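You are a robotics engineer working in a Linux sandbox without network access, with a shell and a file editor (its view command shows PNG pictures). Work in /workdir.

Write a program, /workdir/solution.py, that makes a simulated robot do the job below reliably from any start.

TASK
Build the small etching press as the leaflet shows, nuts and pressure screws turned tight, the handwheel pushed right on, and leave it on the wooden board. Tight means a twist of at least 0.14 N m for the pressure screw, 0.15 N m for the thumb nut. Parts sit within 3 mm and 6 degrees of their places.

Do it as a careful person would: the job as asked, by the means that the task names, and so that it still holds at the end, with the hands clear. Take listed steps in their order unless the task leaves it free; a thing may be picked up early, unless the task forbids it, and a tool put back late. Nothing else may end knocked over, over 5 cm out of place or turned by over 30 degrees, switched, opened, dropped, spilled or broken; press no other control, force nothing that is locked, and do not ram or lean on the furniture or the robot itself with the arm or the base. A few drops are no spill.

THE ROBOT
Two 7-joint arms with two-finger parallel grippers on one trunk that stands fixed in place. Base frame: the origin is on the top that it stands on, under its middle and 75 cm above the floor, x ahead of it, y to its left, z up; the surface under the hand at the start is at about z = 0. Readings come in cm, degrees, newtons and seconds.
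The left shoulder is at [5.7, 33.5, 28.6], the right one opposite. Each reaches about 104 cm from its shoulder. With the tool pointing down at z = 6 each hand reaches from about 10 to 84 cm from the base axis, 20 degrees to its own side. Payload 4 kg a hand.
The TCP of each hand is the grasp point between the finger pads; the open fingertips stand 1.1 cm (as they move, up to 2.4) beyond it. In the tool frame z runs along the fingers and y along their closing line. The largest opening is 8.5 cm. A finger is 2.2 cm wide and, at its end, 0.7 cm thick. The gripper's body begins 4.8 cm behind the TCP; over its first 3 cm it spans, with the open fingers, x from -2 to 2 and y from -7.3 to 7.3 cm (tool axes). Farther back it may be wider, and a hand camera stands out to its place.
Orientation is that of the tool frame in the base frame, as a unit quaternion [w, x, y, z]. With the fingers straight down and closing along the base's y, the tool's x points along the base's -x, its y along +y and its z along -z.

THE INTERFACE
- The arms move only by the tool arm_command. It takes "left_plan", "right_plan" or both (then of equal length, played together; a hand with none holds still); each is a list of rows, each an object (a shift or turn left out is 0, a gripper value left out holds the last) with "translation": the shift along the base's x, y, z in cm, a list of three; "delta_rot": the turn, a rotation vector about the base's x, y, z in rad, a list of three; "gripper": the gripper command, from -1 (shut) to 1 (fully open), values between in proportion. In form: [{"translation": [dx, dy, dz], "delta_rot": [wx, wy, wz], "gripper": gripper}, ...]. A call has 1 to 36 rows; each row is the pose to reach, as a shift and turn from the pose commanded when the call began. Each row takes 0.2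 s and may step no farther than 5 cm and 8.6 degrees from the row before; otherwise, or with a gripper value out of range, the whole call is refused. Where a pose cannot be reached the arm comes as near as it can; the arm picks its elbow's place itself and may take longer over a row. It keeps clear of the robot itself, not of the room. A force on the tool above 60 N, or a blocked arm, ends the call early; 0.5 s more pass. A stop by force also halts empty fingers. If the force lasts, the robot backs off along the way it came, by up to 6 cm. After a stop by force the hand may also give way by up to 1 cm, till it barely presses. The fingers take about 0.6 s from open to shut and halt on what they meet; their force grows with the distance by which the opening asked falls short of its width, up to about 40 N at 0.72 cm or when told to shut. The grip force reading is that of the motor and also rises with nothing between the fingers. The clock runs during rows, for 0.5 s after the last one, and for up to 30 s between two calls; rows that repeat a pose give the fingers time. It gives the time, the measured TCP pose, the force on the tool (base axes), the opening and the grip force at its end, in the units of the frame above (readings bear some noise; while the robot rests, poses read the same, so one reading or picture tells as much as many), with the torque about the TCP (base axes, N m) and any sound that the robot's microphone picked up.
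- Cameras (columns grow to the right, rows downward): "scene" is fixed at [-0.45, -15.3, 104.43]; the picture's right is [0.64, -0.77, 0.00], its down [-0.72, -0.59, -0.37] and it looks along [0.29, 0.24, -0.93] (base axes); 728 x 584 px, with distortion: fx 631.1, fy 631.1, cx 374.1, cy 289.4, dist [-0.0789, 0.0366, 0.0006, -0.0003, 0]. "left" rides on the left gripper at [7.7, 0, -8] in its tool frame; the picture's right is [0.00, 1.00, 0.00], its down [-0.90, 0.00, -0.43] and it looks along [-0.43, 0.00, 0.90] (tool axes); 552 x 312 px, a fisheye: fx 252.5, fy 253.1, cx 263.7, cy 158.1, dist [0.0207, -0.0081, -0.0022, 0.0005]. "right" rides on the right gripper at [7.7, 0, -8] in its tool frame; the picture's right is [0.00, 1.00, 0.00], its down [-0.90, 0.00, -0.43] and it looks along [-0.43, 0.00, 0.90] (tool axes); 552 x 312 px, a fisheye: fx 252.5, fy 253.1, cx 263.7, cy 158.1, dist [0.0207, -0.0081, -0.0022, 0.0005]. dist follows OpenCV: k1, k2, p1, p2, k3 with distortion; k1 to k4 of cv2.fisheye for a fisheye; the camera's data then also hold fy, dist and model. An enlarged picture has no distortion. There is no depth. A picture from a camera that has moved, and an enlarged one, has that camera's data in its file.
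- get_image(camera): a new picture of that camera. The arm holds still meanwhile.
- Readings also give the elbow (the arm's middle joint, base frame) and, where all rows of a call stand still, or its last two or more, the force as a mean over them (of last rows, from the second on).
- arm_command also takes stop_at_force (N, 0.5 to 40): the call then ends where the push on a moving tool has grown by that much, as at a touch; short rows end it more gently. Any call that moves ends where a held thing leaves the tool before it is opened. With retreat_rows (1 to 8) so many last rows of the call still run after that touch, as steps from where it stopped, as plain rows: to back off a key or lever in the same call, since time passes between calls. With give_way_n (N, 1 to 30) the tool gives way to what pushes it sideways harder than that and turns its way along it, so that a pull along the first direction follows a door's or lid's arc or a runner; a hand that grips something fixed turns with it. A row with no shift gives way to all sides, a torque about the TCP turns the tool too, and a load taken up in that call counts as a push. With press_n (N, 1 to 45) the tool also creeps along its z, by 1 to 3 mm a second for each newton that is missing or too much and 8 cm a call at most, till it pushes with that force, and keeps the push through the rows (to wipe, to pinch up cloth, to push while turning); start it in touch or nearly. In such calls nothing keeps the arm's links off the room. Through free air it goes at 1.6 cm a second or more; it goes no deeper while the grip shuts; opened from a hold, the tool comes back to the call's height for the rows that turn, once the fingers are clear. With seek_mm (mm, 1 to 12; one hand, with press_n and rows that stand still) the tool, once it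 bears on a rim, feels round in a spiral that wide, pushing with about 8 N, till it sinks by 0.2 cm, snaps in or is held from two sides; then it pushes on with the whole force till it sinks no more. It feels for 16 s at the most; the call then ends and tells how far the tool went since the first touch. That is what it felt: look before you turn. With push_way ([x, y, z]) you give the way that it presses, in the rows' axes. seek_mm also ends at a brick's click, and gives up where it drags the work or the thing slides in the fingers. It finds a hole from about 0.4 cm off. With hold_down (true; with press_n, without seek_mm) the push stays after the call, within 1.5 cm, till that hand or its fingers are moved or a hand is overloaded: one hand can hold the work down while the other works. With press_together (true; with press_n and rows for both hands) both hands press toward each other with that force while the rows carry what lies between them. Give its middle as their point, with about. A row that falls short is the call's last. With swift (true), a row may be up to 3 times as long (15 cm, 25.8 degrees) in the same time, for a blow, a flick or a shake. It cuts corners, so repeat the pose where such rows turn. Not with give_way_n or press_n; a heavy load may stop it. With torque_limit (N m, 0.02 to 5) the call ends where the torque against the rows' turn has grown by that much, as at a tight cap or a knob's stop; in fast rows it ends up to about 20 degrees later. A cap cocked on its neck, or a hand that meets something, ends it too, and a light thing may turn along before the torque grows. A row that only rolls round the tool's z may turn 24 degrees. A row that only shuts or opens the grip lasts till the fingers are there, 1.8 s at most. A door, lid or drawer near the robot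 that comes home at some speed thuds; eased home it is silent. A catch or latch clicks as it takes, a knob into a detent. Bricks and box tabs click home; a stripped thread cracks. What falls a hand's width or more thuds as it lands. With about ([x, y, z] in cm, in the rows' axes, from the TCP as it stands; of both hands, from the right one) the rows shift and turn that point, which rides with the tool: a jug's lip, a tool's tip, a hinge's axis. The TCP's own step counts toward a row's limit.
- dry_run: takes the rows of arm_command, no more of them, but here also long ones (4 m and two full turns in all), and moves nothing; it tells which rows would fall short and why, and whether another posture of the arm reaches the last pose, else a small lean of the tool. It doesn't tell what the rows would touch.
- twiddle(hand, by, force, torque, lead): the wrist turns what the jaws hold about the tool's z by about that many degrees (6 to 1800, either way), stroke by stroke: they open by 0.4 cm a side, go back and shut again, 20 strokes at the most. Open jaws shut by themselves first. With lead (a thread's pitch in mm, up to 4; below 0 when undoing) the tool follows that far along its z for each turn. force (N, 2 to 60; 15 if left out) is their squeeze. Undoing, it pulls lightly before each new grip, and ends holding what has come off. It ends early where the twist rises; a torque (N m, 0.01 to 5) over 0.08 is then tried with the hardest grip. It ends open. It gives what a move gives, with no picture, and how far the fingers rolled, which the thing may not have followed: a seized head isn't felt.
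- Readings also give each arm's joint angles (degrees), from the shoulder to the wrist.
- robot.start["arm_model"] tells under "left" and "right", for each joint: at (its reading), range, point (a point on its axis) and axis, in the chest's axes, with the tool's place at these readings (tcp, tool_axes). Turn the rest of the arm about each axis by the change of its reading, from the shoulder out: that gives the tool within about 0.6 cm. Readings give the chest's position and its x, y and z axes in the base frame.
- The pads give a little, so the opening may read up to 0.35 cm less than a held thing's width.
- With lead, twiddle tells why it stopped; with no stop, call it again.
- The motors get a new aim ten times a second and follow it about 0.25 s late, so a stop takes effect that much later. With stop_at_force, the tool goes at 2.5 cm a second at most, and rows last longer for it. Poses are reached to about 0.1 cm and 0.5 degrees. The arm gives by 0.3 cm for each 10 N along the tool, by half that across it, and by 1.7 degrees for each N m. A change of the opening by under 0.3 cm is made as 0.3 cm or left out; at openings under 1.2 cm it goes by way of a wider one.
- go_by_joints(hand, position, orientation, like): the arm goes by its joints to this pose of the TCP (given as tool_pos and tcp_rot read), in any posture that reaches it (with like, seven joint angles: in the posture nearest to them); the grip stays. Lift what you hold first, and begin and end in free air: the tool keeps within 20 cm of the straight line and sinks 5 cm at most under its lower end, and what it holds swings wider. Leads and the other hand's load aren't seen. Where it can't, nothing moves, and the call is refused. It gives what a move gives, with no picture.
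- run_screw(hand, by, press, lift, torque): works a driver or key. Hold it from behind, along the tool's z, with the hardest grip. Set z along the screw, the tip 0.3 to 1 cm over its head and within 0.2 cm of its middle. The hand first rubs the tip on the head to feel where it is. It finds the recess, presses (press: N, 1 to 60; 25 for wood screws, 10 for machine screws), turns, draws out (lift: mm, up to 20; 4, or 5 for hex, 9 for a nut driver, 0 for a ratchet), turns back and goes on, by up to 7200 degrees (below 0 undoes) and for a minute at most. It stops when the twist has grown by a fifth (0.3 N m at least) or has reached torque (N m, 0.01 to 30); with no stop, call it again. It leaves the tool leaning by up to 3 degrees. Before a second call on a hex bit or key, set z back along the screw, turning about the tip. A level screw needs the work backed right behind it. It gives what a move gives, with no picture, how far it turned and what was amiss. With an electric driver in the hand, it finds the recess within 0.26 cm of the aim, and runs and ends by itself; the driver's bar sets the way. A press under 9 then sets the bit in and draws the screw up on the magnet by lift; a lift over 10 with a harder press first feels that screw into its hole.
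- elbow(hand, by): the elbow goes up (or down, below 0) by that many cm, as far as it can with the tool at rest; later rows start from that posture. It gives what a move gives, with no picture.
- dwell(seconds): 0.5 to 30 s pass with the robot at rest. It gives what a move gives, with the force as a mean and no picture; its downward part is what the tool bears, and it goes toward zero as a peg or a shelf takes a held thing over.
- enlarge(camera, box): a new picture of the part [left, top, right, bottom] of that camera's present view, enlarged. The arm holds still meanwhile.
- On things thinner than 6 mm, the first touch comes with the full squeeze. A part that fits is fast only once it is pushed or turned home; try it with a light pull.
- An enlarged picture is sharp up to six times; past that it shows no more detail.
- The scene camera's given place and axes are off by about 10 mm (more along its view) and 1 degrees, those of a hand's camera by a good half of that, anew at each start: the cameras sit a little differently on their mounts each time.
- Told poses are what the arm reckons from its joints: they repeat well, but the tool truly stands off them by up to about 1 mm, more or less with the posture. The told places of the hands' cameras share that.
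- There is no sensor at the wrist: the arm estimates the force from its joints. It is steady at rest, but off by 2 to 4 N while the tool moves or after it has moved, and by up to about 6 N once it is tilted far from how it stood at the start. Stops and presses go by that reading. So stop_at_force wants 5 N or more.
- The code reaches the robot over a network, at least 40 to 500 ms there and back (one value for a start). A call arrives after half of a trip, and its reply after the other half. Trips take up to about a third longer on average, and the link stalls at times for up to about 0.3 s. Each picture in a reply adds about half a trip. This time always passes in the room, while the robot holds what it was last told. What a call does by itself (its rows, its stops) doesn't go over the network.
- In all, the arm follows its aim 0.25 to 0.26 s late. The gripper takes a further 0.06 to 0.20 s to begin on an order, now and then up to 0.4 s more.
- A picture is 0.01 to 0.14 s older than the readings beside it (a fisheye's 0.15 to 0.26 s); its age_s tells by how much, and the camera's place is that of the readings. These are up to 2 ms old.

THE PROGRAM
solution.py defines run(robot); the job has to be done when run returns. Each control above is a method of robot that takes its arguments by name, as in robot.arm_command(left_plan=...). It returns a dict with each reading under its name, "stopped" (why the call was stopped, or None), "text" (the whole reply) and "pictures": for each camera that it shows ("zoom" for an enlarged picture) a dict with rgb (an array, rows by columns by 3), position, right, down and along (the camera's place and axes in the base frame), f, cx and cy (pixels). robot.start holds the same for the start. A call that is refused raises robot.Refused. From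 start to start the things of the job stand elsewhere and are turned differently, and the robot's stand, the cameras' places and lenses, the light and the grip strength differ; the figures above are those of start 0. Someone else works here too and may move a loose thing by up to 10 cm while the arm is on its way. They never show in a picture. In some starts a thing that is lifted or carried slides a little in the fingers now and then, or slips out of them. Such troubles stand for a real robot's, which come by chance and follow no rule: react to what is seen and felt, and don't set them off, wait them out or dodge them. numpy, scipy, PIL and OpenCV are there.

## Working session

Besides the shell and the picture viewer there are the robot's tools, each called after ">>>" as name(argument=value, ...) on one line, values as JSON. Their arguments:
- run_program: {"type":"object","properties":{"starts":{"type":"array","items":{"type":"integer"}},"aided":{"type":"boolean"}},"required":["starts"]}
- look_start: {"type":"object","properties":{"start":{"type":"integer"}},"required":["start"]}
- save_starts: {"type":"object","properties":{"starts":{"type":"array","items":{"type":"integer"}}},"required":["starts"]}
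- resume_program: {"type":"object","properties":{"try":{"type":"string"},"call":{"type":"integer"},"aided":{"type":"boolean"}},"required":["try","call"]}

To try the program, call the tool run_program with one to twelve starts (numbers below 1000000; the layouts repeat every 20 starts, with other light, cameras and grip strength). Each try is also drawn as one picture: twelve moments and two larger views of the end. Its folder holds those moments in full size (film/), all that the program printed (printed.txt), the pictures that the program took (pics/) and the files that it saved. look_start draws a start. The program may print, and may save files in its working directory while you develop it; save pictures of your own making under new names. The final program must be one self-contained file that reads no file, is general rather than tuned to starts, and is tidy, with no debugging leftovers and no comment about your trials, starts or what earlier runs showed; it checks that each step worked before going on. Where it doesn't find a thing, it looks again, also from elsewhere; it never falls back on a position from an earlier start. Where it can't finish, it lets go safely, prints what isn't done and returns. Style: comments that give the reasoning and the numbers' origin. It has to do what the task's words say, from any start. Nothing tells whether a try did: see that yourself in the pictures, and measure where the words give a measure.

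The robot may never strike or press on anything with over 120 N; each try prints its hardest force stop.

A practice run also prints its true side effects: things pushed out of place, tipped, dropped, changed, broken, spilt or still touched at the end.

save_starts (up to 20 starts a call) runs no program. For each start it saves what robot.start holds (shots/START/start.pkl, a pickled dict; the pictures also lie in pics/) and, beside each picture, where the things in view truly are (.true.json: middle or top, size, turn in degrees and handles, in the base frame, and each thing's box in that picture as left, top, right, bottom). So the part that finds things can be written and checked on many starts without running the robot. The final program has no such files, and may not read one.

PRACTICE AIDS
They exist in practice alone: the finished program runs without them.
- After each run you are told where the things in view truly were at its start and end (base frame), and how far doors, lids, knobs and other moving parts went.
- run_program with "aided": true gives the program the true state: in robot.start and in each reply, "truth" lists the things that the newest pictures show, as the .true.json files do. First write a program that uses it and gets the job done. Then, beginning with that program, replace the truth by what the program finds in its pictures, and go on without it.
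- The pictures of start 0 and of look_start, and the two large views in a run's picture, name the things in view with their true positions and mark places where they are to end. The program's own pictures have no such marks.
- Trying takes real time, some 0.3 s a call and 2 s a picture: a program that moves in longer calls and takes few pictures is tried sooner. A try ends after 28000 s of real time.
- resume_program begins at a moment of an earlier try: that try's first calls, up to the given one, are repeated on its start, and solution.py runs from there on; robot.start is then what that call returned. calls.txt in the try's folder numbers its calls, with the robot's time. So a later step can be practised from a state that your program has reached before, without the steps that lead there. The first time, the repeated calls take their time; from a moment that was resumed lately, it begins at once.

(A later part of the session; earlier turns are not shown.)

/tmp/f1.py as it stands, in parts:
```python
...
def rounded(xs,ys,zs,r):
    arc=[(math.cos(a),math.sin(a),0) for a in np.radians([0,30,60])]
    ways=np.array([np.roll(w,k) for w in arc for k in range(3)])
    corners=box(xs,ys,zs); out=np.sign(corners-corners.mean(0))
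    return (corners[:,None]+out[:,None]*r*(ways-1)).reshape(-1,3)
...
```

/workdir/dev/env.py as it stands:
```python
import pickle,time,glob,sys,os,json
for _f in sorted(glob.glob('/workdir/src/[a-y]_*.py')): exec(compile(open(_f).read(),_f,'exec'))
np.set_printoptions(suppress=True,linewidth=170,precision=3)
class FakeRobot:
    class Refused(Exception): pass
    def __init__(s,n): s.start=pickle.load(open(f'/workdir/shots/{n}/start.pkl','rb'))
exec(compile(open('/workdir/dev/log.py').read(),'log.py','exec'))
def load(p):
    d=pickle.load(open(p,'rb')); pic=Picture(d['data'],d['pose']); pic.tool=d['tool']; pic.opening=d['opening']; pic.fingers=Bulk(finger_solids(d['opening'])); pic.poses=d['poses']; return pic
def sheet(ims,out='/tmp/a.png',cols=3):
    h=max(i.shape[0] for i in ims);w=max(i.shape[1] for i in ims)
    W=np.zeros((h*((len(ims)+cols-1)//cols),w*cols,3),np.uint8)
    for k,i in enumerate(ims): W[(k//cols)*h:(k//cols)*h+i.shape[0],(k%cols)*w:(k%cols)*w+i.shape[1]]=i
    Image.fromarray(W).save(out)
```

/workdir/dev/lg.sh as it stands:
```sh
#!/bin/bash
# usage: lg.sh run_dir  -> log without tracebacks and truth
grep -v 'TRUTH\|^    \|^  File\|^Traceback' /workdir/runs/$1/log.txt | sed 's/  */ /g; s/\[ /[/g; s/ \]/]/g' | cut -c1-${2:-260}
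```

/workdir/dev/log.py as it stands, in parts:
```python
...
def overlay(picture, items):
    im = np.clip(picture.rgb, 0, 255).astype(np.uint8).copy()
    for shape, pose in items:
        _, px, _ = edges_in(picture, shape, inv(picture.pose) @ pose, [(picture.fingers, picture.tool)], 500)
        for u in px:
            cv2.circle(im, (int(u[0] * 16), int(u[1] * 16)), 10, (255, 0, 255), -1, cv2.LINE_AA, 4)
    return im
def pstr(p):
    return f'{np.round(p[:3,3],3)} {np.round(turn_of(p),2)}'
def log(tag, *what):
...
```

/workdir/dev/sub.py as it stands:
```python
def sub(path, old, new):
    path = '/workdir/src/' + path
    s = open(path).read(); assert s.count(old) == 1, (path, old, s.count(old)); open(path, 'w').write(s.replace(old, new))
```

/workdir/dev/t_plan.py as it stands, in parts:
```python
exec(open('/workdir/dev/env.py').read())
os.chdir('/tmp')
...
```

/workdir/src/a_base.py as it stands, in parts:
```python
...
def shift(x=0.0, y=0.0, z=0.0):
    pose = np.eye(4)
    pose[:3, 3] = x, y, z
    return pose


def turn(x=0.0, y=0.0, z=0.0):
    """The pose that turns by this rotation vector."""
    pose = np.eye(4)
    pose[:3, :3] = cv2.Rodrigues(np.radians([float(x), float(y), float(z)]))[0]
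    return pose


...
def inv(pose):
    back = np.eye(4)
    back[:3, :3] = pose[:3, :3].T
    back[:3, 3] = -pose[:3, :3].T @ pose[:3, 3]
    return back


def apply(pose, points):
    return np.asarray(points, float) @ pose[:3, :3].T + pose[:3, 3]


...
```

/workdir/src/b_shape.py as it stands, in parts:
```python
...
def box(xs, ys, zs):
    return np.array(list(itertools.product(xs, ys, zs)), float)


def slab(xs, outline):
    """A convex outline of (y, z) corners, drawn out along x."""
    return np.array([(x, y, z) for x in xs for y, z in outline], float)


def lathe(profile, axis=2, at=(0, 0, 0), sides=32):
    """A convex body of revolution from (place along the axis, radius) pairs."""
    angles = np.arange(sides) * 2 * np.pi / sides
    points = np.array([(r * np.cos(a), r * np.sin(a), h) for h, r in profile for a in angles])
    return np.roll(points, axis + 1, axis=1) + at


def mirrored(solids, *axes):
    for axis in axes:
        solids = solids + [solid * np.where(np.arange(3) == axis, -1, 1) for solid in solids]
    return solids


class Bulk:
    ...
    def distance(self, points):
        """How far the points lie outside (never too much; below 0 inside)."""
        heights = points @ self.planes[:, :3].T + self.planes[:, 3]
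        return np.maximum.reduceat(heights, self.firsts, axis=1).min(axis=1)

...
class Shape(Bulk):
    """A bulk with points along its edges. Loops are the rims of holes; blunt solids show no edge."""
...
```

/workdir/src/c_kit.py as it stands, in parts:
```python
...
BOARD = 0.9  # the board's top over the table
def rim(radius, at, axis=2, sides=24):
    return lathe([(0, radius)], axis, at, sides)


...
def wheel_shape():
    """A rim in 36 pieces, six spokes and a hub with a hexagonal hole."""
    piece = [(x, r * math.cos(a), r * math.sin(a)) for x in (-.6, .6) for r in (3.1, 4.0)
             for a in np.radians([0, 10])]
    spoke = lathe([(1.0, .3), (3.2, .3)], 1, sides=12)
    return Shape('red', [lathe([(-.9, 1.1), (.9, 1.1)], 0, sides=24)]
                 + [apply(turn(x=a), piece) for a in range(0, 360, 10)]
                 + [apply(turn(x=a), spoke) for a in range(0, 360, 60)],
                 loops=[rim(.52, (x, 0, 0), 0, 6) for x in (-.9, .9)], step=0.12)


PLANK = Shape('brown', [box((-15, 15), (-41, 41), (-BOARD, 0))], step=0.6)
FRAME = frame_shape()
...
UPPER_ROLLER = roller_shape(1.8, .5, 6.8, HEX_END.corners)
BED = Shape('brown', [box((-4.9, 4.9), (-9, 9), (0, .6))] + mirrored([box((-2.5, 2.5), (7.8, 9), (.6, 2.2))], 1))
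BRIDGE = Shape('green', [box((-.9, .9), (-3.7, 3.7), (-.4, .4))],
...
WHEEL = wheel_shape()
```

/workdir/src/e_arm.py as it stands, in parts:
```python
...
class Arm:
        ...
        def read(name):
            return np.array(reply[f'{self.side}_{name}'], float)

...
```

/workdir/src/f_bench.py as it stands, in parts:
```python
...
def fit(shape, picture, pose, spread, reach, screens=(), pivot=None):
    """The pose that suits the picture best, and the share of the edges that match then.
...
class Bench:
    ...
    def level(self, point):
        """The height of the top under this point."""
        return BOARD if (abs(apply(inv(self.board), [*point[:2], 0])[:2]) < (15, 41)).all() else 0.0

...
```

```bash
cd /workdir && ls -la --time-style=full-iso runs/014_start25 | head -20; for n in 20 21 22 23 24 25 26 27 28 29 30 31; do echo $n $(tail -1 runs/014_start$n/calls.txt | cut -c1-80) $(stat -c %y runs/014_start$n/log.txt | cut -c12-19) $(stat -c %y runs/014_start$n/v001*.jpg | cut -c12-19); done; dev/lg.sh 014_start25 200 | head -150
```

```text
total 93656
drwxr-xr-x  4 agent agent   12288 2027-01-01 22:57:29.754875358 +0000 .
drwxr-xr-x 34 agent agent    4096 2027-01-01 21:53:17.142691179 +0000 ..
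-rw-r--r--  1 agent agent   14890 1970-01-01 00:00:00.000000000 +0000 calls.txt
drwxr-xr-x  2 agent agent    4096 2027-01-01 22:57:29.662875353 +0000 film
-rw-r--r--  1 agent agent 1515920 1970-01-01 00:00:00.000000000 +0000 film.png
-rw-r--r--  1 agent agent   32034 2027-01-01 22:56:36.524561352 +0000 log.txt
drwxr-xr-x  2 agent agent   12288 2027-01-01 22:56:36.177634015 +0000 pics
-rw-r--r--  1 agent agent       5 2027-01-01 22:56:46.543705412 +0000 printed.txt
-rw-r--r--  1 agent agent   72421 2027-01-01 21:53:14.912868827 +0000 solution.py
-rw-r--r--  1 agent agent    3885 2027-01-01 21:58:31.151059258 +0000 state0.pkl
-rw-r--r--  1 agent agent    3886 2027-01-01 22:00:02.099255792 +0000 state1.pkl
-rw-r--r--  1 agent agent    3887 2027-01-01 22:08:37.424498985 +0000 state10.pkl
-rw-r--r--  1 agent agent    3887 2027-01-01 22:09:32.272999455 +0000 state11.pkl
-rw-r--r--  1 agent agent    3887 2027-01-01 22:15:58.998838321 +0000 state12.pkl
-rw-r--r--  1 agent agent    3887 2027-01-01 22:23:00.970776457 +0000 state13.pkl
-rw-r--r--  1 agent agent    3887 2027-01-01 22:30:39.849384939 +0000 state14.pkl
-rw-r--r--  1 agent agent    3887 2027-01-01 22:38:26.031706283 +0000 state15.pkl
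-rw-r--r--  1 agent agent    3887 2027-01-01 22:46:33.540483647 +0000 state16.pkl
-rw-r--r--  1 agent agent    3886 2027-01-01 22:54:39.712149558 +0000 state17.pkl
20 163 342.9 s get_image 22:01:24 21:53:11
21 247 554.2 s get_image 22:07:04 21:53:12
22 807 2908.4 s get_image 23:30:16 21:53:27
23 472 1019.7 s get_image 22:25:33 21:53:58
24 223 420.2 s get_image 22:05:49 21:53:58
25 644 2050.0 s go_by_joints 22:56:36 21:53:51
26 535 1637.1 s get_image 22:51:06 21:53:32
27 648 2351.9 s go_by_joints 23:05:17 21:53:54
28 311 847.3 s get_image 22:13:22 21:53:30
29 221 570.2 s get_image 22:07:22 21:53:18
30 36 87.3 s get_image 21:54:25 21:53:31
31 43 96.5 s get_image 21:54:17 21:53:09
[10|37s] cal [31.989 5.968 0.481] [-0.09 -0.03 -0.68] 0.851 -> v001_cal
[13|40s] cal [32.067 6.126 0.399] [-0.07 -0.29 -0.52] 0.829 -> v002_cal
[16|47s] cal [31.724 5.92 0.438] [-0.1 0.12 -0.51] 0.819 -> v003_cal
[18|49s] cal [31.762 5.837 0.395] [-0.07 0.32 -0.51] 0.803 -> v004_cal
[21|55s] cal [31.778 6.256 0.452] [0.25 0.07 -0.6] 0.835 -> v005_cal
[23|57s] cal [31.662 6.238 0.387] [0.42 0.11 -0.6] 0.859 -> v006_cal
[23|57s] calib left [-0.119 0.278 -0.399 0.035 -0.006 -0.572 31.837 6.053 -0.055] 0.599
[28|77s] cal [32.252 5.723 0.78] [-0.05 -0.08 -1.01] 0.887 -> v007_cal
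[30|79s] cal [32.043 5.784 0.832] [0.17 0.05 -0.92] 0.893 -> v008_cal
[33|85s] cal [31.157 5.852 0.783] [0.04 0.34 -0.91] 0.845 -> v009_cal
[35|87s] cal [31.337 6.056 0.772] [0.01 0.16 -0.93] 0.815 -> v010_cal
[38|94s] cal [31.827 6.673 0.776] [0.08 -0.03 -0.96] 0.898 -> v011_cal
[40|96s] cal [31.911 6.485 0.803] [0.1 0.16 -0.98] 0.869 -> v012_cal
[40|96s] calib right [0.201 -0.278 -0.261 0.072 0.452 -0.814 31.763 6.089 -0.025] 0.701
[42|98s] board [32.922 4.043 0.898] [0. -0. -0.57] 0.477 -> v013_board
[57|135s] survey bed 0 [41.392 29.707 2.07] [-0.12 -0.13 0.08]
[57|135s] survey upper roller 0 [28.81 -15.958 3.399] [-0.02 0.07 0.]
[57|135s] survey lower roller 0 [26.896 28.078 2.999] [-0.01 0.06 -0.13]
[57|135s] survey guide roller 0 [26.924 40.083 2.397] [0.01 0.03 0.04] [25.694 35.229 2.397] [-0. -0.06 0.31]
[57|135s] survey handwheel 0 [23.715 -25.886 4.888] [-0.02 0.33 0.32]
[57|135s] survey bridge 0 [45.028 -12.445 1.995] [-0.02 -0.07 -0.08] [44.925 -23.492 1.993] [-0.02 -0.08 0.01]
[57|135s] survey pressure screw 0 [31.718 -22.881 0.898] [-0. 0.03 27.55] [31.723 -28.89 0.897] [-0.01 0.01 0.9]
[57|135s] survey bearing block 0 [29.871 20.518 1.697] [-0.02 0.07 -0.2] [22.872 20.512 1.698] [-0. 0.04 -0.13] [22.814 -8.503 1.7] [0.2 179.99 0.] [29.817 -8.492 1.7] [0.02 -179.91 0.09]
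[57|135s] survey thumb nut 0 [36.328 -7.599 0.899] [0.01 -0.01 9.37] [39.908 -26.171 0.897] [0. 0.06 8.96] [39.924 -20.57 0.899] [0.01 -0.01 0.11] [42.539 -5.209 0.902] [-0.01 -0.02 -0.13]
[57|135s] survey -> v014_survey
[57|135s] survey -> v015_survey
[57|135s] survey -> v016_survey
[57|135s] survey -> v017_survey
STATE 0 after call 57
[57|135s] plan bearing block 1.967 right [22.873 20.512 3.592] [-0.04 0.03 -90.13] 0.000
[61|172s] take [22.783 20.571 1.709] [-0.3 -0.07 -0.02] -> v018_take
[65|179s] shut right [22.81 20.62 3.58] [-0.25 -0.25 -90.] F [1.6 1.2 1.2] M [-0.08, 0.18, 0.08] w 1.640 42.800
[70|186s] held [37.277 6.086 10.896] [0.5 0.1 -179.76] 0.866 slid [-0.032 0.009 -0.029] [-0.08 -0.18 -0.24] -> v019_held
[71|186s] frame [31.736 6.093 0.885] [0.01 -0.02 -0.08] 0.855
[76|191s] off [0.004 0.041 -0.051] [0.216 0.186 -0.169]
 <77 arm_command> stopped in row 3 (right hand): the force on the tool changed by as much as was asked; the commanded pose now lies on the row's line, as far along as the tool got
[77|192s] in 6.40 right [37.2 6.13 11.35] [0.13 0.51 -90.49] F [-0.4 0.8 0.3] M [-0.09, -0.02, 0.13] w 1.640 42.800
 <78 arm_command> the right tool went since the first touch: [0.07, 0.0, -6.39] | stopped in row 3 (right hand): it sank and bears again, or is held from two sides; the commanded pose is now the measu
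[79|201s] sought 0.01 right [37.3 6.13 4.96] [-0.13 0. -90.] F [0.3 0. 0.3] M [0.06, 0.03, 0.07] w 1.640 42.800
[83|207s] frame [31.753 6.088 0.888] [0.02 -0.02 -0.01] 0.858
[84|207s] measure [37.275 6.094 3.121] [-0.07 0.13 -0.06] 0.985 [5.523 0.008 2.231] [-0.09 0.15 -0.05] -> v020_measure
STATE 1 after call 84
[84|207s] plan bearing block 1.978 right [29.873 20.518 3.591] [-0.07 0.03 -90.2] 0.000
[88|214s] take [29.778 20.572 1.715] [-0.26 -0.03 0.06] -> v021_take
[92|220s] shut right [29.82 20.55 3.58] [0. -0.64 -90.] F [0.3 0.3 0.4] M [0.12, -0.02, 0.14] w 1.640 42.800
[97|226s] held [26.287 6.031 10.955] [0.46 -0.12 -179.81] 0.833 slid [0.021 0.007 -0.018] [-0.3 -0.08 -0.19] -> v022_held
[98|226s] frame [31.731 6.118 0.883] [0.04 0. -0.01] 0.866
[103|232s] off [0.026 -0.039 0.072] [-0.278 0.025 -0.287]
 <104 arm_command> stopped in row 3 (right hand): the force on the tool changed by as much as was asked; the commanded pose now lies on the row's line, as far along as the tool got
[104|233s] in 6.40 right [26.24 6.06 11.36] [-0.38 0.13 -90.49] F [0.2 0.2 1.] M [0.13, 0.05, 0.11] w 1.640 42.700
 <105 arm_command> the right tool went since the first touch: [0.09, 0.01, -6.37] | stopped in row 3 (right hand): it sank and bears again, or is held from two sides; the commanded pose is now the mea
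[106|243s] sought 0.04 right [26.32 6.09 5.] [-0.89 0.25 -90.] F [1.6 0.7 1.1] M [-0.05, 0.17, 0.16] w 1.640 42.700
[110|248s] frame [31.778 6.107 0.89] [0.05 0.04 -0.01] 0.886
[111|248s] measure [26.311 6.098 3.1] [-0.22 -0.63 0.] 0.991 [-5.468 -0.008 2.207] [-0.27 -0.67 0.01] -> v023_measure
STATE 2 after call 111
[111|248s] plan lower roller 0.014 right [26.898 28.078 4.385] [0.1 0.01 179.87] 0.000
[115|256s] take [26.795 28.123 3.001] [-0.06 -0.09 -0.09] -> v024_take
[119|262s] shut right [26.76 28.11 4.4] [0.18 0.54 179.77] F [0.3 0.9 -1.3] M [-0.03, 0.01, 0.08] w 2.760 42.600
[125|271s] held [31.855 6.12 10.72] [-0.09 0.17 179.96] 0.937 slid [0.012 -0.003 0.023] [0. -0.06 -0.08] -> v025_held
[126|271s] frame [31.808 6.13 0.887] [0.06 0.06 -0.08] 0.858
[131|276s] off [0.075 -0.007 0.013] [0.286 -0.004 0.038]
[132|281s] in 0.00 right [31.76 6.08 4.9] [0.18 -0.36 179.88] F [0.4 -0.6 -0.2] M [0.18, 0.02, 0.12] w 2.760 42.500
[136|286s] frame [31.763 6.129 0.891] [0.06 0.08 -0.05] 0.883
[137|286s] measure [31.771 6.139 3.533] [0.12 -0.22 -0.07] 0.893 [0.005 0.013 2.642] [0.05 -0.3 -0.02] -> v026_measure
STATE 3 after call 137
[137|286s] plan guide roller 1.098 right [25.694 34.908 4.214] [0.06 15.66 -179.] 0.000
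[141|295s] take [26.767 35.147 2.385] [-0. -0.1 -0.19] -> v027_take
[145|301s] shut right [26.79 34.81 4.23] [-0.54 -15.48 179.33] F [1.2 -4. -0.6] M [0.19, 0.18, 0.06] w 1.600 42.800
[150|309s] held [31.759 0.022 7.261] [0.63 0.4 179.7] 0.807 slid [0.009 0.001 -0.006] [-0.03 -0.4 0.07] -> v028_held
[151|309s] frame [31.78 6.146 0.881] [0.02 0.05 -0.12] 0.902
[156|315s] off [0.059 -0.073 0.033] [0.063 -0.334 -0.175]
[157|317s] in 0.04 right [31.71 -0.07 5.96] [-0.72 0.36 179.88] F [-0.2 -0.5 3.] M [0.02, -0.08, 0.22] w 1.600 42.600
[161|322s] frame [31.79 6.156 0.878] [0.03 0.06 -0.16] 0.908
[162|322s] measure [31.705 -0.054 4.082] [0.02 0.16 -0.12] 0.765 [-0.071 -6.208 3.206] [-0.01 0.09 0.04] -> v029_measure
STATE 4 after call 162
[162|322s] plan guide roller 2.648 right [26.925 39.763 4.214] [10.01 0.03 0.04] 0.000
[167|335s] take [26.788 40.111 2.368] [-0. 0.13 -0.19] -> v030_take
[171|341s] shut right [26.79 39.75 4.12] [9.98 0. -0.23] F [-0.9 -0.4 0.3] M [0.09, -0.04, 0.12] w 1.600 42.900
[176|348s] held [31.826 12.372 7.35] [0.34 0.32 -0.09] 0.753 slid [-0.003 0.002 -0.094] [0.01 0.09 -0.03] -> v031_held
[177|348s] frame [31.776 6.063 0.887] [0.05 0.07 -0.08] 0.872
[180|352s] off [-0.006 0.005 -0.062] [-0.282 0.367 -0.011]
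[181|354s] in 0.10 right [31.77 12.25 5.94] [0.23 -0.34 -0.11] F [-0.5 0.2 0.4] M [0.15, 0.01, 0.17] w 1.600 43.300
[185|359s] frame [31.752 6.094 0.879] [0.05 0.08 -0.11] 0.875
[186|359s] measure [31.789 12.347 4.117] [0.04 0.37 -0.08] 0.918 [0.02 6.256 3.233] [-0.02 0.3 0.03] -> v032_measure
STATE 5 after call 186
[186|359s] plan bed 0.031 right [41.397 21.313 5.137] [0.2 -0.19 -179.92] 0.000
[191|371s] take [41.306 29.754 2.029] [-0.28 -0.06 -0.13] -> v033_take
[195|377s] shut right [41.28 21.35 5.11] [-0.72 0.36 179.77] F [0.3 0.7 3.] M [-0.09, 0.21, 0.13] w 1.200 41.700
[200|384s] held [31.762 6.195 12.011] [-0.86 0.34 -179.72] 0.720 slid [-0.042 -0.057 0.081] [0.1 -0.44 -0.05] -> v034_held
[201|384s] frame [31.775 6.136 0.875] [0.05 0.1 -0.02] 0.906
[206|390s] off [0.04 0.01 0.072] [0.046 -0.233 0.301]
[207|394s] in -0.02 right [31.82 -2.41 7.99] [-0.18 0.18 179.77] F [1.5 0.6 -0.5] M [-0.24, 0.25, 0.28] w 1.200 42.600
[211|400s] frame [31.743 6.158 0.88] [0.06 0.11 0.1] 0.861
[212|400s] measure [31.76 6.126 4.733] [-0.08 -0.03 -0.1] 0.783 [0.01 -0.028 3.854] [-0.15 -0.14 -0.2] -> v035_measure
STATE 6 after call 212
[212|400s] plan upper roller 0.893 right [28.812 -15.958 4.712] [-0.11 -0.03 -180.] 0.000
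[216|406s] take [28.772 -15.841 3.42] [-0.07 0.03 -0.15] -> v036_take
[221|413s] shut right [28.8 -15.88 4.81] [0.36 0.36 179.54] F [-1.8 -1.7 1.] M [-0.24, -0.2, 0.33] w 3.600 42.200
[226|420s] held [31.712 6.066 10.517] [-0.02 -0.14 0.3] 0.941 slid [0.003 -0.002 0.08] [-0.13 0.14 -0.3] -> v037_held
[227|420s] frame [31.76 6.116 0.879] [0.07 0.12 0.03] 0.861
[230|423s] off [0.018 -0.008 0.048] [0.146 0.196 -0.184]
[231|426s] in 0.03 right [31.74 6.13 8.7] [0.18 0. 179.54] F [-0.7 0.6 -0.6] M [0.01, 0.01, 0.12] w 3.600 42.200
[235|430s] frame [31.776 6.13 0.891] [0.08 0.12 -0.01] 0.881
[236|430s] measure [31.757 6.319 7.319] [-0.8 -0.05 -0.2] 0.858 [-0.033 0.198 6.428] [-0.88 -0.18 -0.19] -> v038_measure
[243|441s] shut right [31.7 6.34 8.67] [-0.54 -0.36 179.88] F [0.2 1. 0.3] M [-0.07, 0.1, 0.11] w 3.560 42.800
[250|449s] frame [31.776 6.111 0.89] [0.08 0.12 -0.11] 0.887
[251|449s] measure [31.704 6.312 7.342] [-0.7 -0.15 -0.49] 0.807 [-0.085 0.209 6.452] [-0.78 -0.27 -0.38] -> v039_measure
[258|459s] shut right [31.74 6.31 8.68] [0.36 -0.18 179.88] F [0.3 -0.4 2.3] M [0.14, 0.09, 0.06] w 3.560 42.800
[264|466s] frame [31.761 6.134 0.893] [0.08 0.14 -0.06] 0.888
[265|466s] measure [31.725 6.034 7.309] [-1.06 0.05 -0.32] 0.877 [-0.052 -0.091 6.416] [-1.14 -0.09 -0.25] -> v040_measure
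STATE 7 after call 265
[265|466s] plan bearing block 1.680 right [29.821 -8.489 4.294] [-0.11 0.02 -89.99] 1.300
[270|475s] take [29.781 -8.385 1.697] [-0.06 179.96 0.03] -> v041_take
[274|481s] shut right [29.73 -8.42 4.32] [0. 0.25 -90.] F [1.1 -0.1 -0.3] M [0.12, 0.1, 0.13] w 1.640 42.600
[279|488s] held [37.276 6.129 11.057] [179.21 -0.04 0.86] 0.693 slid [0.011 0.001 -0.011] [-0.3 -0.71 0.02] -> v042_held
[280|488s] frame [31.731 6.138 0.888] [0.09 0.13 -0.08] 0.896
[285|493s] off [-0.065 -0.008 -0.028] [-0.147 0.059 -0.426]
 <286 arm_command> stopped in row 4 (right hand): the force on the tool changed by as much as was asked; the commanded pose now lies on the row's line, as far along as the tool got
[286|495s] in 1.83 right [37.27 6.07 12.09] [0.13 0.89 -90.] F [-0.4 1.2 -0.2] M [-0.09, -0.11, 0.15] w 1.640 43.000
 <287 arm_command> the right tool went since the first touch: [0.04, -0.04, -0.63] | stopped in row 3 (right hand): it sank and bears again, or is held from two sides; the commanded pose is now the me
[288|499s] sought 1.25 right [37.29 6.02 11.51] [-0.13 1.53 -90.] F [-1. 0. 0.4] M [0.09, -0.24, 0.05] w 1.640 42.700
 <292 arm_command> stopped in row 8 (right hand): the force on the tool changed by as much as was asked; the commanded pose now lies on the row's line, as far along as the tool got
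[292|506s] pressed -0.08 right [37.45 6.11 10.82] [-0.13 -0.13 -90.] F [0.3 0.6 2.1] M [0.04, 0.17, 0.14] w 0.000 31.900
[295|509s] frame [31.77 6.113 0.895] [0.05 0.1 -0.06] 0.901
[296|509s] measure [37.306 6.108 7.681] [0.2 179.98 -0.56] 0.971 [5.524 0.007 6.795] [-0.4 -0.12 -0.06] -> v043_measure
STATE 8 after call 296
[296|509s] plan bearing block 1.982 right [22.814 -8.503 4.293] [0.01 -0. -90.13] 1.300
[300|515s] take [22.774 -8.426 1.721] [0.16 179.99 -0.06] -> v044_take
[304|521s] shut right [22.79 -8.37 4.3] [-0.25 0.13 -90.08] F [-1.2 1.8 -0.6] M [-0.21, -0.17, 0.04] w 1.640 43.000
[309|527s] held [26.286 5.981 11.078] [179.94 -0.06 -0.03] 0.716 slid [-0.018 0.001 -0.032] [-0.15 -0.06 -0.04] -> v045_held
[310|527s] frame [31.732 6.094 0.895] [0.06 0.1 0.01] 0.887
[315|533s] off [-0.016 -0.007 0.023] [-0.123 -0.087 0.431]
 <316 arm_command> stopped in row 4 (right hand): the force on the tool changed by as much as was asked; the commanded pose now lies on the row's line, as far along as the tool got
[316|534s] in 1.79 right [26.25 6.11 12.06] [-0.13 0.13 -90.08] F [0.1 0.6 1.] M [-0.07, 0.1, 0.17] w 1.640 42.700
 <317 arm_command> the right tool went since the first touch: [0.06, 0.03, -0.61] | stopped in row 3 (right hand): it sank and bears again, or is held from two sides; the commanded pose is now the mea
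[318|540s] sought 1.27 right [26.31 6.15 11.54] [0. -0.25 -90.08] F [0.1 -0.1 0.1] M [0.08, 0.11, 0.12] w 1.640 42.700
 <322 arm_command> stopped in row 8 (right hand): the force on the tool changed by as much as was asked; the commanded pose now lies on the row's line, as far along as the tool got
[322|546s] pressed -0.11 right [26.01 6.14 10.82] [-0.13 0.13 -90.16] F [-1.4 -0.6 2.7] M [0.06, -0.12, 0.11] w 0.000 31.700
[325|550s] frame [31.767 6.093 0.896] [0.06 0.09 -0.19] 0.929
[326|550s] measure [26.309 6.104 7.656] [0.09 179.22 0.45] 0.970 [-5.468 0. 6.752] [0.23 -0.87 0.13] -> v046_measure
[330|554s] frame [31.768 6.104 0.891] [0.03 0.08 -0.09] 0.939
[331|554s] measure [31.816 6.006 4.696] [-0.24 -0.02 -0.3] 0.738 [0.043 -0.095 3.806] [-0.27 -0.11 -0.21] -> v047_measure
[331|554s] bed True
STATE 9 after call 331
[331|554s] plan bridge 2.886 right [45.027 -12.444 3.205] [-0.02 -0.07 -0.08] 0.000
[336|563s] take [45.015 -12.263 1.993] [0.08 0.25 0.05] -> v048_take
[340|569s] shut right [45.05 -12.28 3.23] [0.11 0.11 0.34] F [-0.1 -0.3 1.4] M [0.08, -0.01, 0.12] w 7.400 42.500
[345|575s] held [37.301 6.005 12.335] [-0.22 -0.78 -0.55] 0.936 slid [0.009 -0.014 0.055] [0.22 -0.9 0.32] -> v049_held
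[346|575s] frame [31.786 6.112 0.87] [0.03 0.08 -0.11] 0.921
[351|581s] off [0.012 -0.005 0.043] [0.2 0.054 0.01]
```

```bash
cd /workdir && cp -r src src_014 && cat > /tmp/e1.py <<'EOF'
exec(open('/workdir/dev/sub.py').read())
sub('b_shape.py', '''def slab(xs, outline):''', '''def rounded(xs, ys, zs, radius):
    """A box with its edges rounded off, in facets of 30 degrees."""
    corners = box(xs, ys, zs)
    arc = [(math.cos(a), math.sin(a), 0) for a in np.radians([0, 30, 60])]
    ways = np.vstack([np.roll(arc, k, axis=1) for k in range(3)])
    outward = np.sign(corners - corners.mean(axis=0))
    return (corners[:, None] + outward[:, None] * radius * (ways - 1)).reshape(-1, 3)


def slab(xs, outline):''')
sub('c_kit.py', '''    """A rim in 36 pieces, six spokes and a hub with a hexagonal hole."""
    piece = [(x, r * math.cos(a), r * math.sin(a)) for x in (-.6, .6) for r in (3.1, 4.0)
             for a in np.radians([0, 10])]
    spoke = lathe([(1.0, .3), (3.2, .3)], 1, sides=12)
''', '''    """A rim in 36 pieces with its outer edges rounded, six spokes and a hub with a hexagonal hole."""
    section = [(.6, 3.11), (.6, 3.87), (.583, 3.935), (.535, 3.983), (.47, 4.0)]
    piece = [(side * x, r * math.cos(a), r * math.sin(a)) for x, r in section for side in (-1, 1)
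             for a in np.radians([0, 10])]
    spoke = lathe([(1.0, .335), (3.2, .335)], 1, sides=12)
''')
sub('c_kit.py', "rim(.52, (x, 0, 0), 0, 6)", "rim(.515, (x, 0, 0), 0, 6)")
sub('c_kit.py', "box((-15, 15), (-41, 41), (-BOARD, 0))", "box((-14.45, 14.45), (-38.9, 38.9), (-BOARD, 0))")
sub('c_kit.py', '''BED = Shape('brown', [box((-4.9, 4.9), (-9, 9), (0, .6))] + mirrored([box((-2.5, 2.5), (7.8, 9), (.6, 2.2))], 1))''',
'''BED = Shape('brown', [rounded((-4.88, 4.88), (-8.96, 8.96), (0, .6), .07)]
            + mirrored([rounded((-2.46, 2.46), (7.81, 8.96), (.4, 2.17), .11)], 1))''')
sub('f_bench.py', '''        return BOARD if (abs(apply(inv(self.board), [*point[:2], 0])[:2]) < (15, 41)).all() else 0.0''',
'''        on_board = PLANK.distance(apply(inv(self.board), [[*point[:2], BOARD / 2]]))[0] < 0
        return BOARD if on_board else 0.0''')
EOF
python3 /tmp/e1.py && cat > /tmp/t1.py <<'EOF'
t0=__import__('time').time()
exec(open('/workdir/dev/env.py').read())
print('load', time.time()-t0, len(BED.points), len(WHEEL.points), len(WHEEL.planes))
ims=[]
for n in range(20,32):
    L=open(f'/workdir/runs/014_start{n}/log.txt').read().splitlines()
    on=False; frame=None
    for l in L:
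        if ' plan ' in l: on = 'plan bed' in l
        if ' frame ' in l:
            v=[float(x) for x in l.split(' frame ')[1].replace('[',' ').replace(']',' ').split()[:6]]
            frame=shift(*v[:3])@turn(*v[3:])
        if on and '-> ' in l and ('take' in l or 'held' in l or 'measure' in l):
            name=l.split('-> ')[1]
            pic=load(f'/workdir/runs/014_start{n}/{name}.pkl'); P=pic.poses[0]
            scr=[(FRAME,frame)] if 'measure' in l else []
            t=time.time(); pose,m=fit(BED,pic,P,[.15,.15,.15,1,1,1],0.3,scr)
            print(n,name,pstr(inv(frame)@pose if 'measure' in l else pose),round(m,2), 'd',(pose-P)[:3,3], round(time.time()-t,2))
            if n in (25,27): ims.append(overlay(pic,[(BED,pose)]))
sheet(ims)
EOF
python3 /tmp/t1.py
```

```text
load 1.5628077983856201 4768 6624 542Traceback (most recent call last):
  File "/tmp/t1.py", line 11, in <module>
    v=[float(x) for x in l.split(' frame ')[1].replace('[',' ').replace(']',' ').split()[:6]]
       ~~~~~^^^
ValueError: could not convert string to float: '31.8,'
```

```bash
cd /workdir && sed -i "s/if ' frame ' in l:/if '] frame ' in l:/" /tmp/t1.py && python3 /tmp/t1.py
```

```text
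load 1.359466552734375 4768 6624 542
21 v039_take [36.269 24.615  2.041] [-0.09  0.04 -0.08] 0.89 d [-0.003  0.083  0.005] 0.01
21 v040_held [26.836  1.072 12.076] [  0.76  -0.18 179.53] 0.87 d [ 0.055 -0.037  0.088] 0.01
21 v041_measure [-0.065 -0.136  3.987] [-0.15  0.25  0.06] 0.92 d [ 0.024 -0.04   0.121] 0.02
22 v039_take [36.222 24.528  2.05 ] [ 0.13 -0.03  0.02] 0.93 d [-0.013  0.02   0.02 ] 0.01
22 v040_held [26.869  1.006 12.168] [  -0.55    0.75 -179.9 ] 0.91 d [ 0.05  -0.037  0.078] 0.01
22 v041_measure [ 0.054 -0.041  3.936] [ 0.42 -0.08 -0.34] 0.94 d [ 0.002 -0.024  0.078] 0.02
23 v033_take [41.304 24.554  2.047] [-0.17  0.17  0.02] 0.96 d [ 0.004 -0.012  0.015] 0.01
23 v034_held [31.969  1.074 12.084] [  -0.87    0.03 -179.96] 0.95 d [ 0.05  -0.031  0.093] 0.01
23 v035_measure [0.006 0.08  3.959] [-0.14  0.15  0.14] 0.94 d [0.051 0.004 0.144] 0.01
24 v034_take [41.336 19.576  2.1  ] [ 0.45 -0.17 -0.09] 0.84 d [0.    0.007 0.046] 0.01
24 v035_held [31.914 -3.931 12.055] [  -0.01    0.77 -179.6 ] 0.9 d [ 0.053 -0.037  0.098] 0.01
24 v036_measure [-0.043 -0.008  3.918] [ 0.52 -0.12  0.04] 0.87 d [ 0.011 -0.023  0.096] 0.02
25 v033_take [41.322 29.736  2.096] [ 0.18  0.05 -0.12] 0.9 d [ 0.016 -0.018  0.066] 0.01
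25 v034_held [31.812  6.178 12.092] [  -1.09    0.35 -179.7 ] 0.87 d [ 0.05  -0.017  0.081] 0.01
25 v035_measure [ 0.05  -0.07   3.962] [ 0.05  0.06 -0.23] 0.95 d [ 0.041 -0.041  0.109] 0.02
26 v033_take [41.303 29.637  2.036] [-0.06  0.05  0.08] 0.93 d [-0.019  0.073  0.001] 0.01
26 v034_held [31.693  6.143 12.02 ] [  -0.83   -0.23 -179.56] 0.91 d [ 0.023 -0.037  0.09 ] 0.01
26 v035_measure [-0.038 -0.143  4.018] [-0.1   0.15  0.37] 0.93 d [ 0.021 -0.044  0.093] 0.02
27 v033_take [41.309 34.616  2.09 ] [ 0.06 -0.06 -0.02] 0.93 d [-0.014  0.029  0.044] 0.01
27 v034_held [31.835 11.088 11.459] [  -0.3    -0.58 -179.69] 0.93 d [ 0.062 -0.041  0.106] 0.01
27 v035_measure [ 0.03  -0.033  3.995] [ 0.02 -0.04 -0.22] 0.97 d [ 0.044 -0.031  0.126] 0.01
```

```bash
cd /workdir && dev/lg.sh 014_start30 200; dev/lg.sh 014_start31 200 | tail -8; for n in 20 21 22 23 24 26 27 28 29; do dev/lg.sh 014_start$n 200 | grep -h 'calib\|] board'; done
```

```text
[10|39s] cal [30.671 16.662 2.425] [-0.37 0.38 0.14] 0.892 -> v001_cal
[12|41s] cal [30.629 17.19 2.459] [-0.64 0.34 0.17] 0.397 -> v002_cal
[14|46s] cal [33.474 17.175 3.615] [-0.67 1.38 0.19] 0.510 -> v003_cal
[16|48s] cal [33.158 17.449 1.611] [1.73 0.62 0.63] 0.479 -> v004_cal
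[18|53s] cal [31.833 14.837 2.449] [-0.01 -0.26 0.14] 0.906 -> v005_cal
[20|56s] cal [31.879 14.831 2.499] [-0.09 -0.35 0.19] 0.912 -> v006_cal
[23|65s] cal [30.623 16.663 2.404] [-0.32 0.45 0.07] 0.899 -> v007_cal
[25|68s] cal [30.65 17.221 2.427] [-0.52 0.29 0.14] 0.399 -> v008_cal
[28|75s] cal [33.498 17.148 3.646] [0.58 1.46 0.15] 0.525 -> v009_cal
[30|77s] cal [33.115 17.477 1.553] [1.96 0.77 0.59] 0.475 -> v010_cal
[33|84s] cal [31.848 14.827 2.422] [-0.01 -0.33 0.1] 0.905 -> v011_cal
[35|86s] cal [31.919 14.816 2.496] [-0.07 -0.52 0.05] 0.920 -> v012_cal
<run_path>.GiveUp: the left camera could not be set true

[38|91s] cal [32.222 6.161 0.7] [-0.52 -0.12 0.19] 0.870 -> v011_cal
[40|93s] cal [32.256 6.161 0.682] [-0.52 -0.04 0.09] 0.829 -> v012_cal
[40|93s] calib right [0.494 -0.037 -0.179 -0.571 -0.104 -0.008 31.782 6.139 0.071] 0.961
[42|96s] board [32.703 4.209 0.898] [-0. -0. -0.34] 0.353 -> v013_board
[42|96s] board [32.729 8.388 0.898] [-0. -0. -0.32] 0.326 -> v014_board
[42|96s] board [33.146 0.246 0.898] [-0. -0. 0.53] 0.372 -> v015_board
<run_path>.GiveUp: the board is not to be seen

[22|55s] calib left [-0.2 -0.073 -1.008 -0.299 -0.026 -0.294 31.819 11.212 0.1] 0.793
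[39|94s] calib right [0.415 -0.348 0.048 -0.502 0.131 -0.158 31.817 11.122 -0.133] 0.604
[41|97s] board [33.421 9.113 0.899] [-0. -0. -0.09] 0.564 -> v013_board
[23|60s] calib left [-0.287 0.16 -1.01 0.519 0.379 0.221 26.792 1.036 -0.148] 0.553
[40|102s] calib right [-0.356 -0.132 0.786 -0.599 -0.138 0.472 26.744 1.053 -0.046] 0.584
[42|105s] board [27.807 -1.075 0.897] [-0. -0. -0.46] 0.436 -> v013_board
[21|52s] calib left [-0.242 -0.287 -0.258 0.302 -0.158 0.413 26.804 1.078 -0.078] 0.771
[38|90s] calib right [0.117 -0.308 0.638 0.381 0.107 -0.187 26.754 1.044 0.048] 0.947
[40|93s] board [27.719 -1.147 0.897] [-0. -0. -0.06] 0.456 -> v013_board
[23|57s] calib left [-0.364 -0.416 0.449 0.069 0.795 -0.244 31.786 1.082 0.147] 0.969
[40|95s] calib right [-0.781 -0.078 -0.113 -0.167 0.281 0.027 31.846 1.05 -0.048] 0.939
[42|98s] board [33.057 -0.93 0.898] [-0. -0. -0.55] 0.438 -> v013_board
[23|57s] calib left [0.228 0.105 -0.212 0.144 -0.328 0.722 31.82 -3.883 -0.132] 0.792
[40|94s] calib right [0.021 -0.02 -1.023 -0.321 -0.204 0.32 31.786 -3.918 -0.031] 0.985
[42|98s] board [33.335 -5.987 0.899] [0. -0. -0.15] 0.564 -> v013_board
[23|59s] calib left [0.079 -0.114 -0.786 -0.455 0.128 0.083 31.802 6.066 0.014] 0.537
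[40|99s] calib right [0.062 0.486 0.587 0.464 0.468 -0.112 31.79 6.096 0.047] 0.595
[42|102s] board [33.23 4.096 0.897] [-0. -0. 0.25] 0.671 -> v013_board
[23|66s] calib left [-0.114 -0.636 0.165 -0.45 0.616 0.183 31.819 11.102 -0.005] 0.573
[40|110s] calib right [-0.151 0.089 0.441 -0.165 -0.331 -0.104 31.824 11.116 0.064] 0.815
[42|114s] board [33.11 9.074 0.896] [-0. -0. 0.] 0.690 -> v013_board
[23|58s] calib left [-0.3 0.096 -1.534 -0.024 -0.338 0.085 31.712 6.056 -0.184] 0.627
[40|98s] calib right [0.273 -0.568 -1.009 -0.354 -0.093 -0.19 31.826 6.105 -0.028] 0.703
[42|101s] board [32.823 4.102 0.897] [-0. -0. -0.22] 0.409 -> v013_board
[22|58s] calib left [0.36 -0.253 0.603 -0.337 -0.093 0.165 26.831 16.047 -0.009] 0.592
[39|100s] calib right [0.2 0.308 -0.132 0.414 -0.153 0.089 26.801 16.091 -0.013] 0.546
[41|104s] board [28.18 14.093 0.897] [0. -0. -0.26] 0.605 -> v013_board
```

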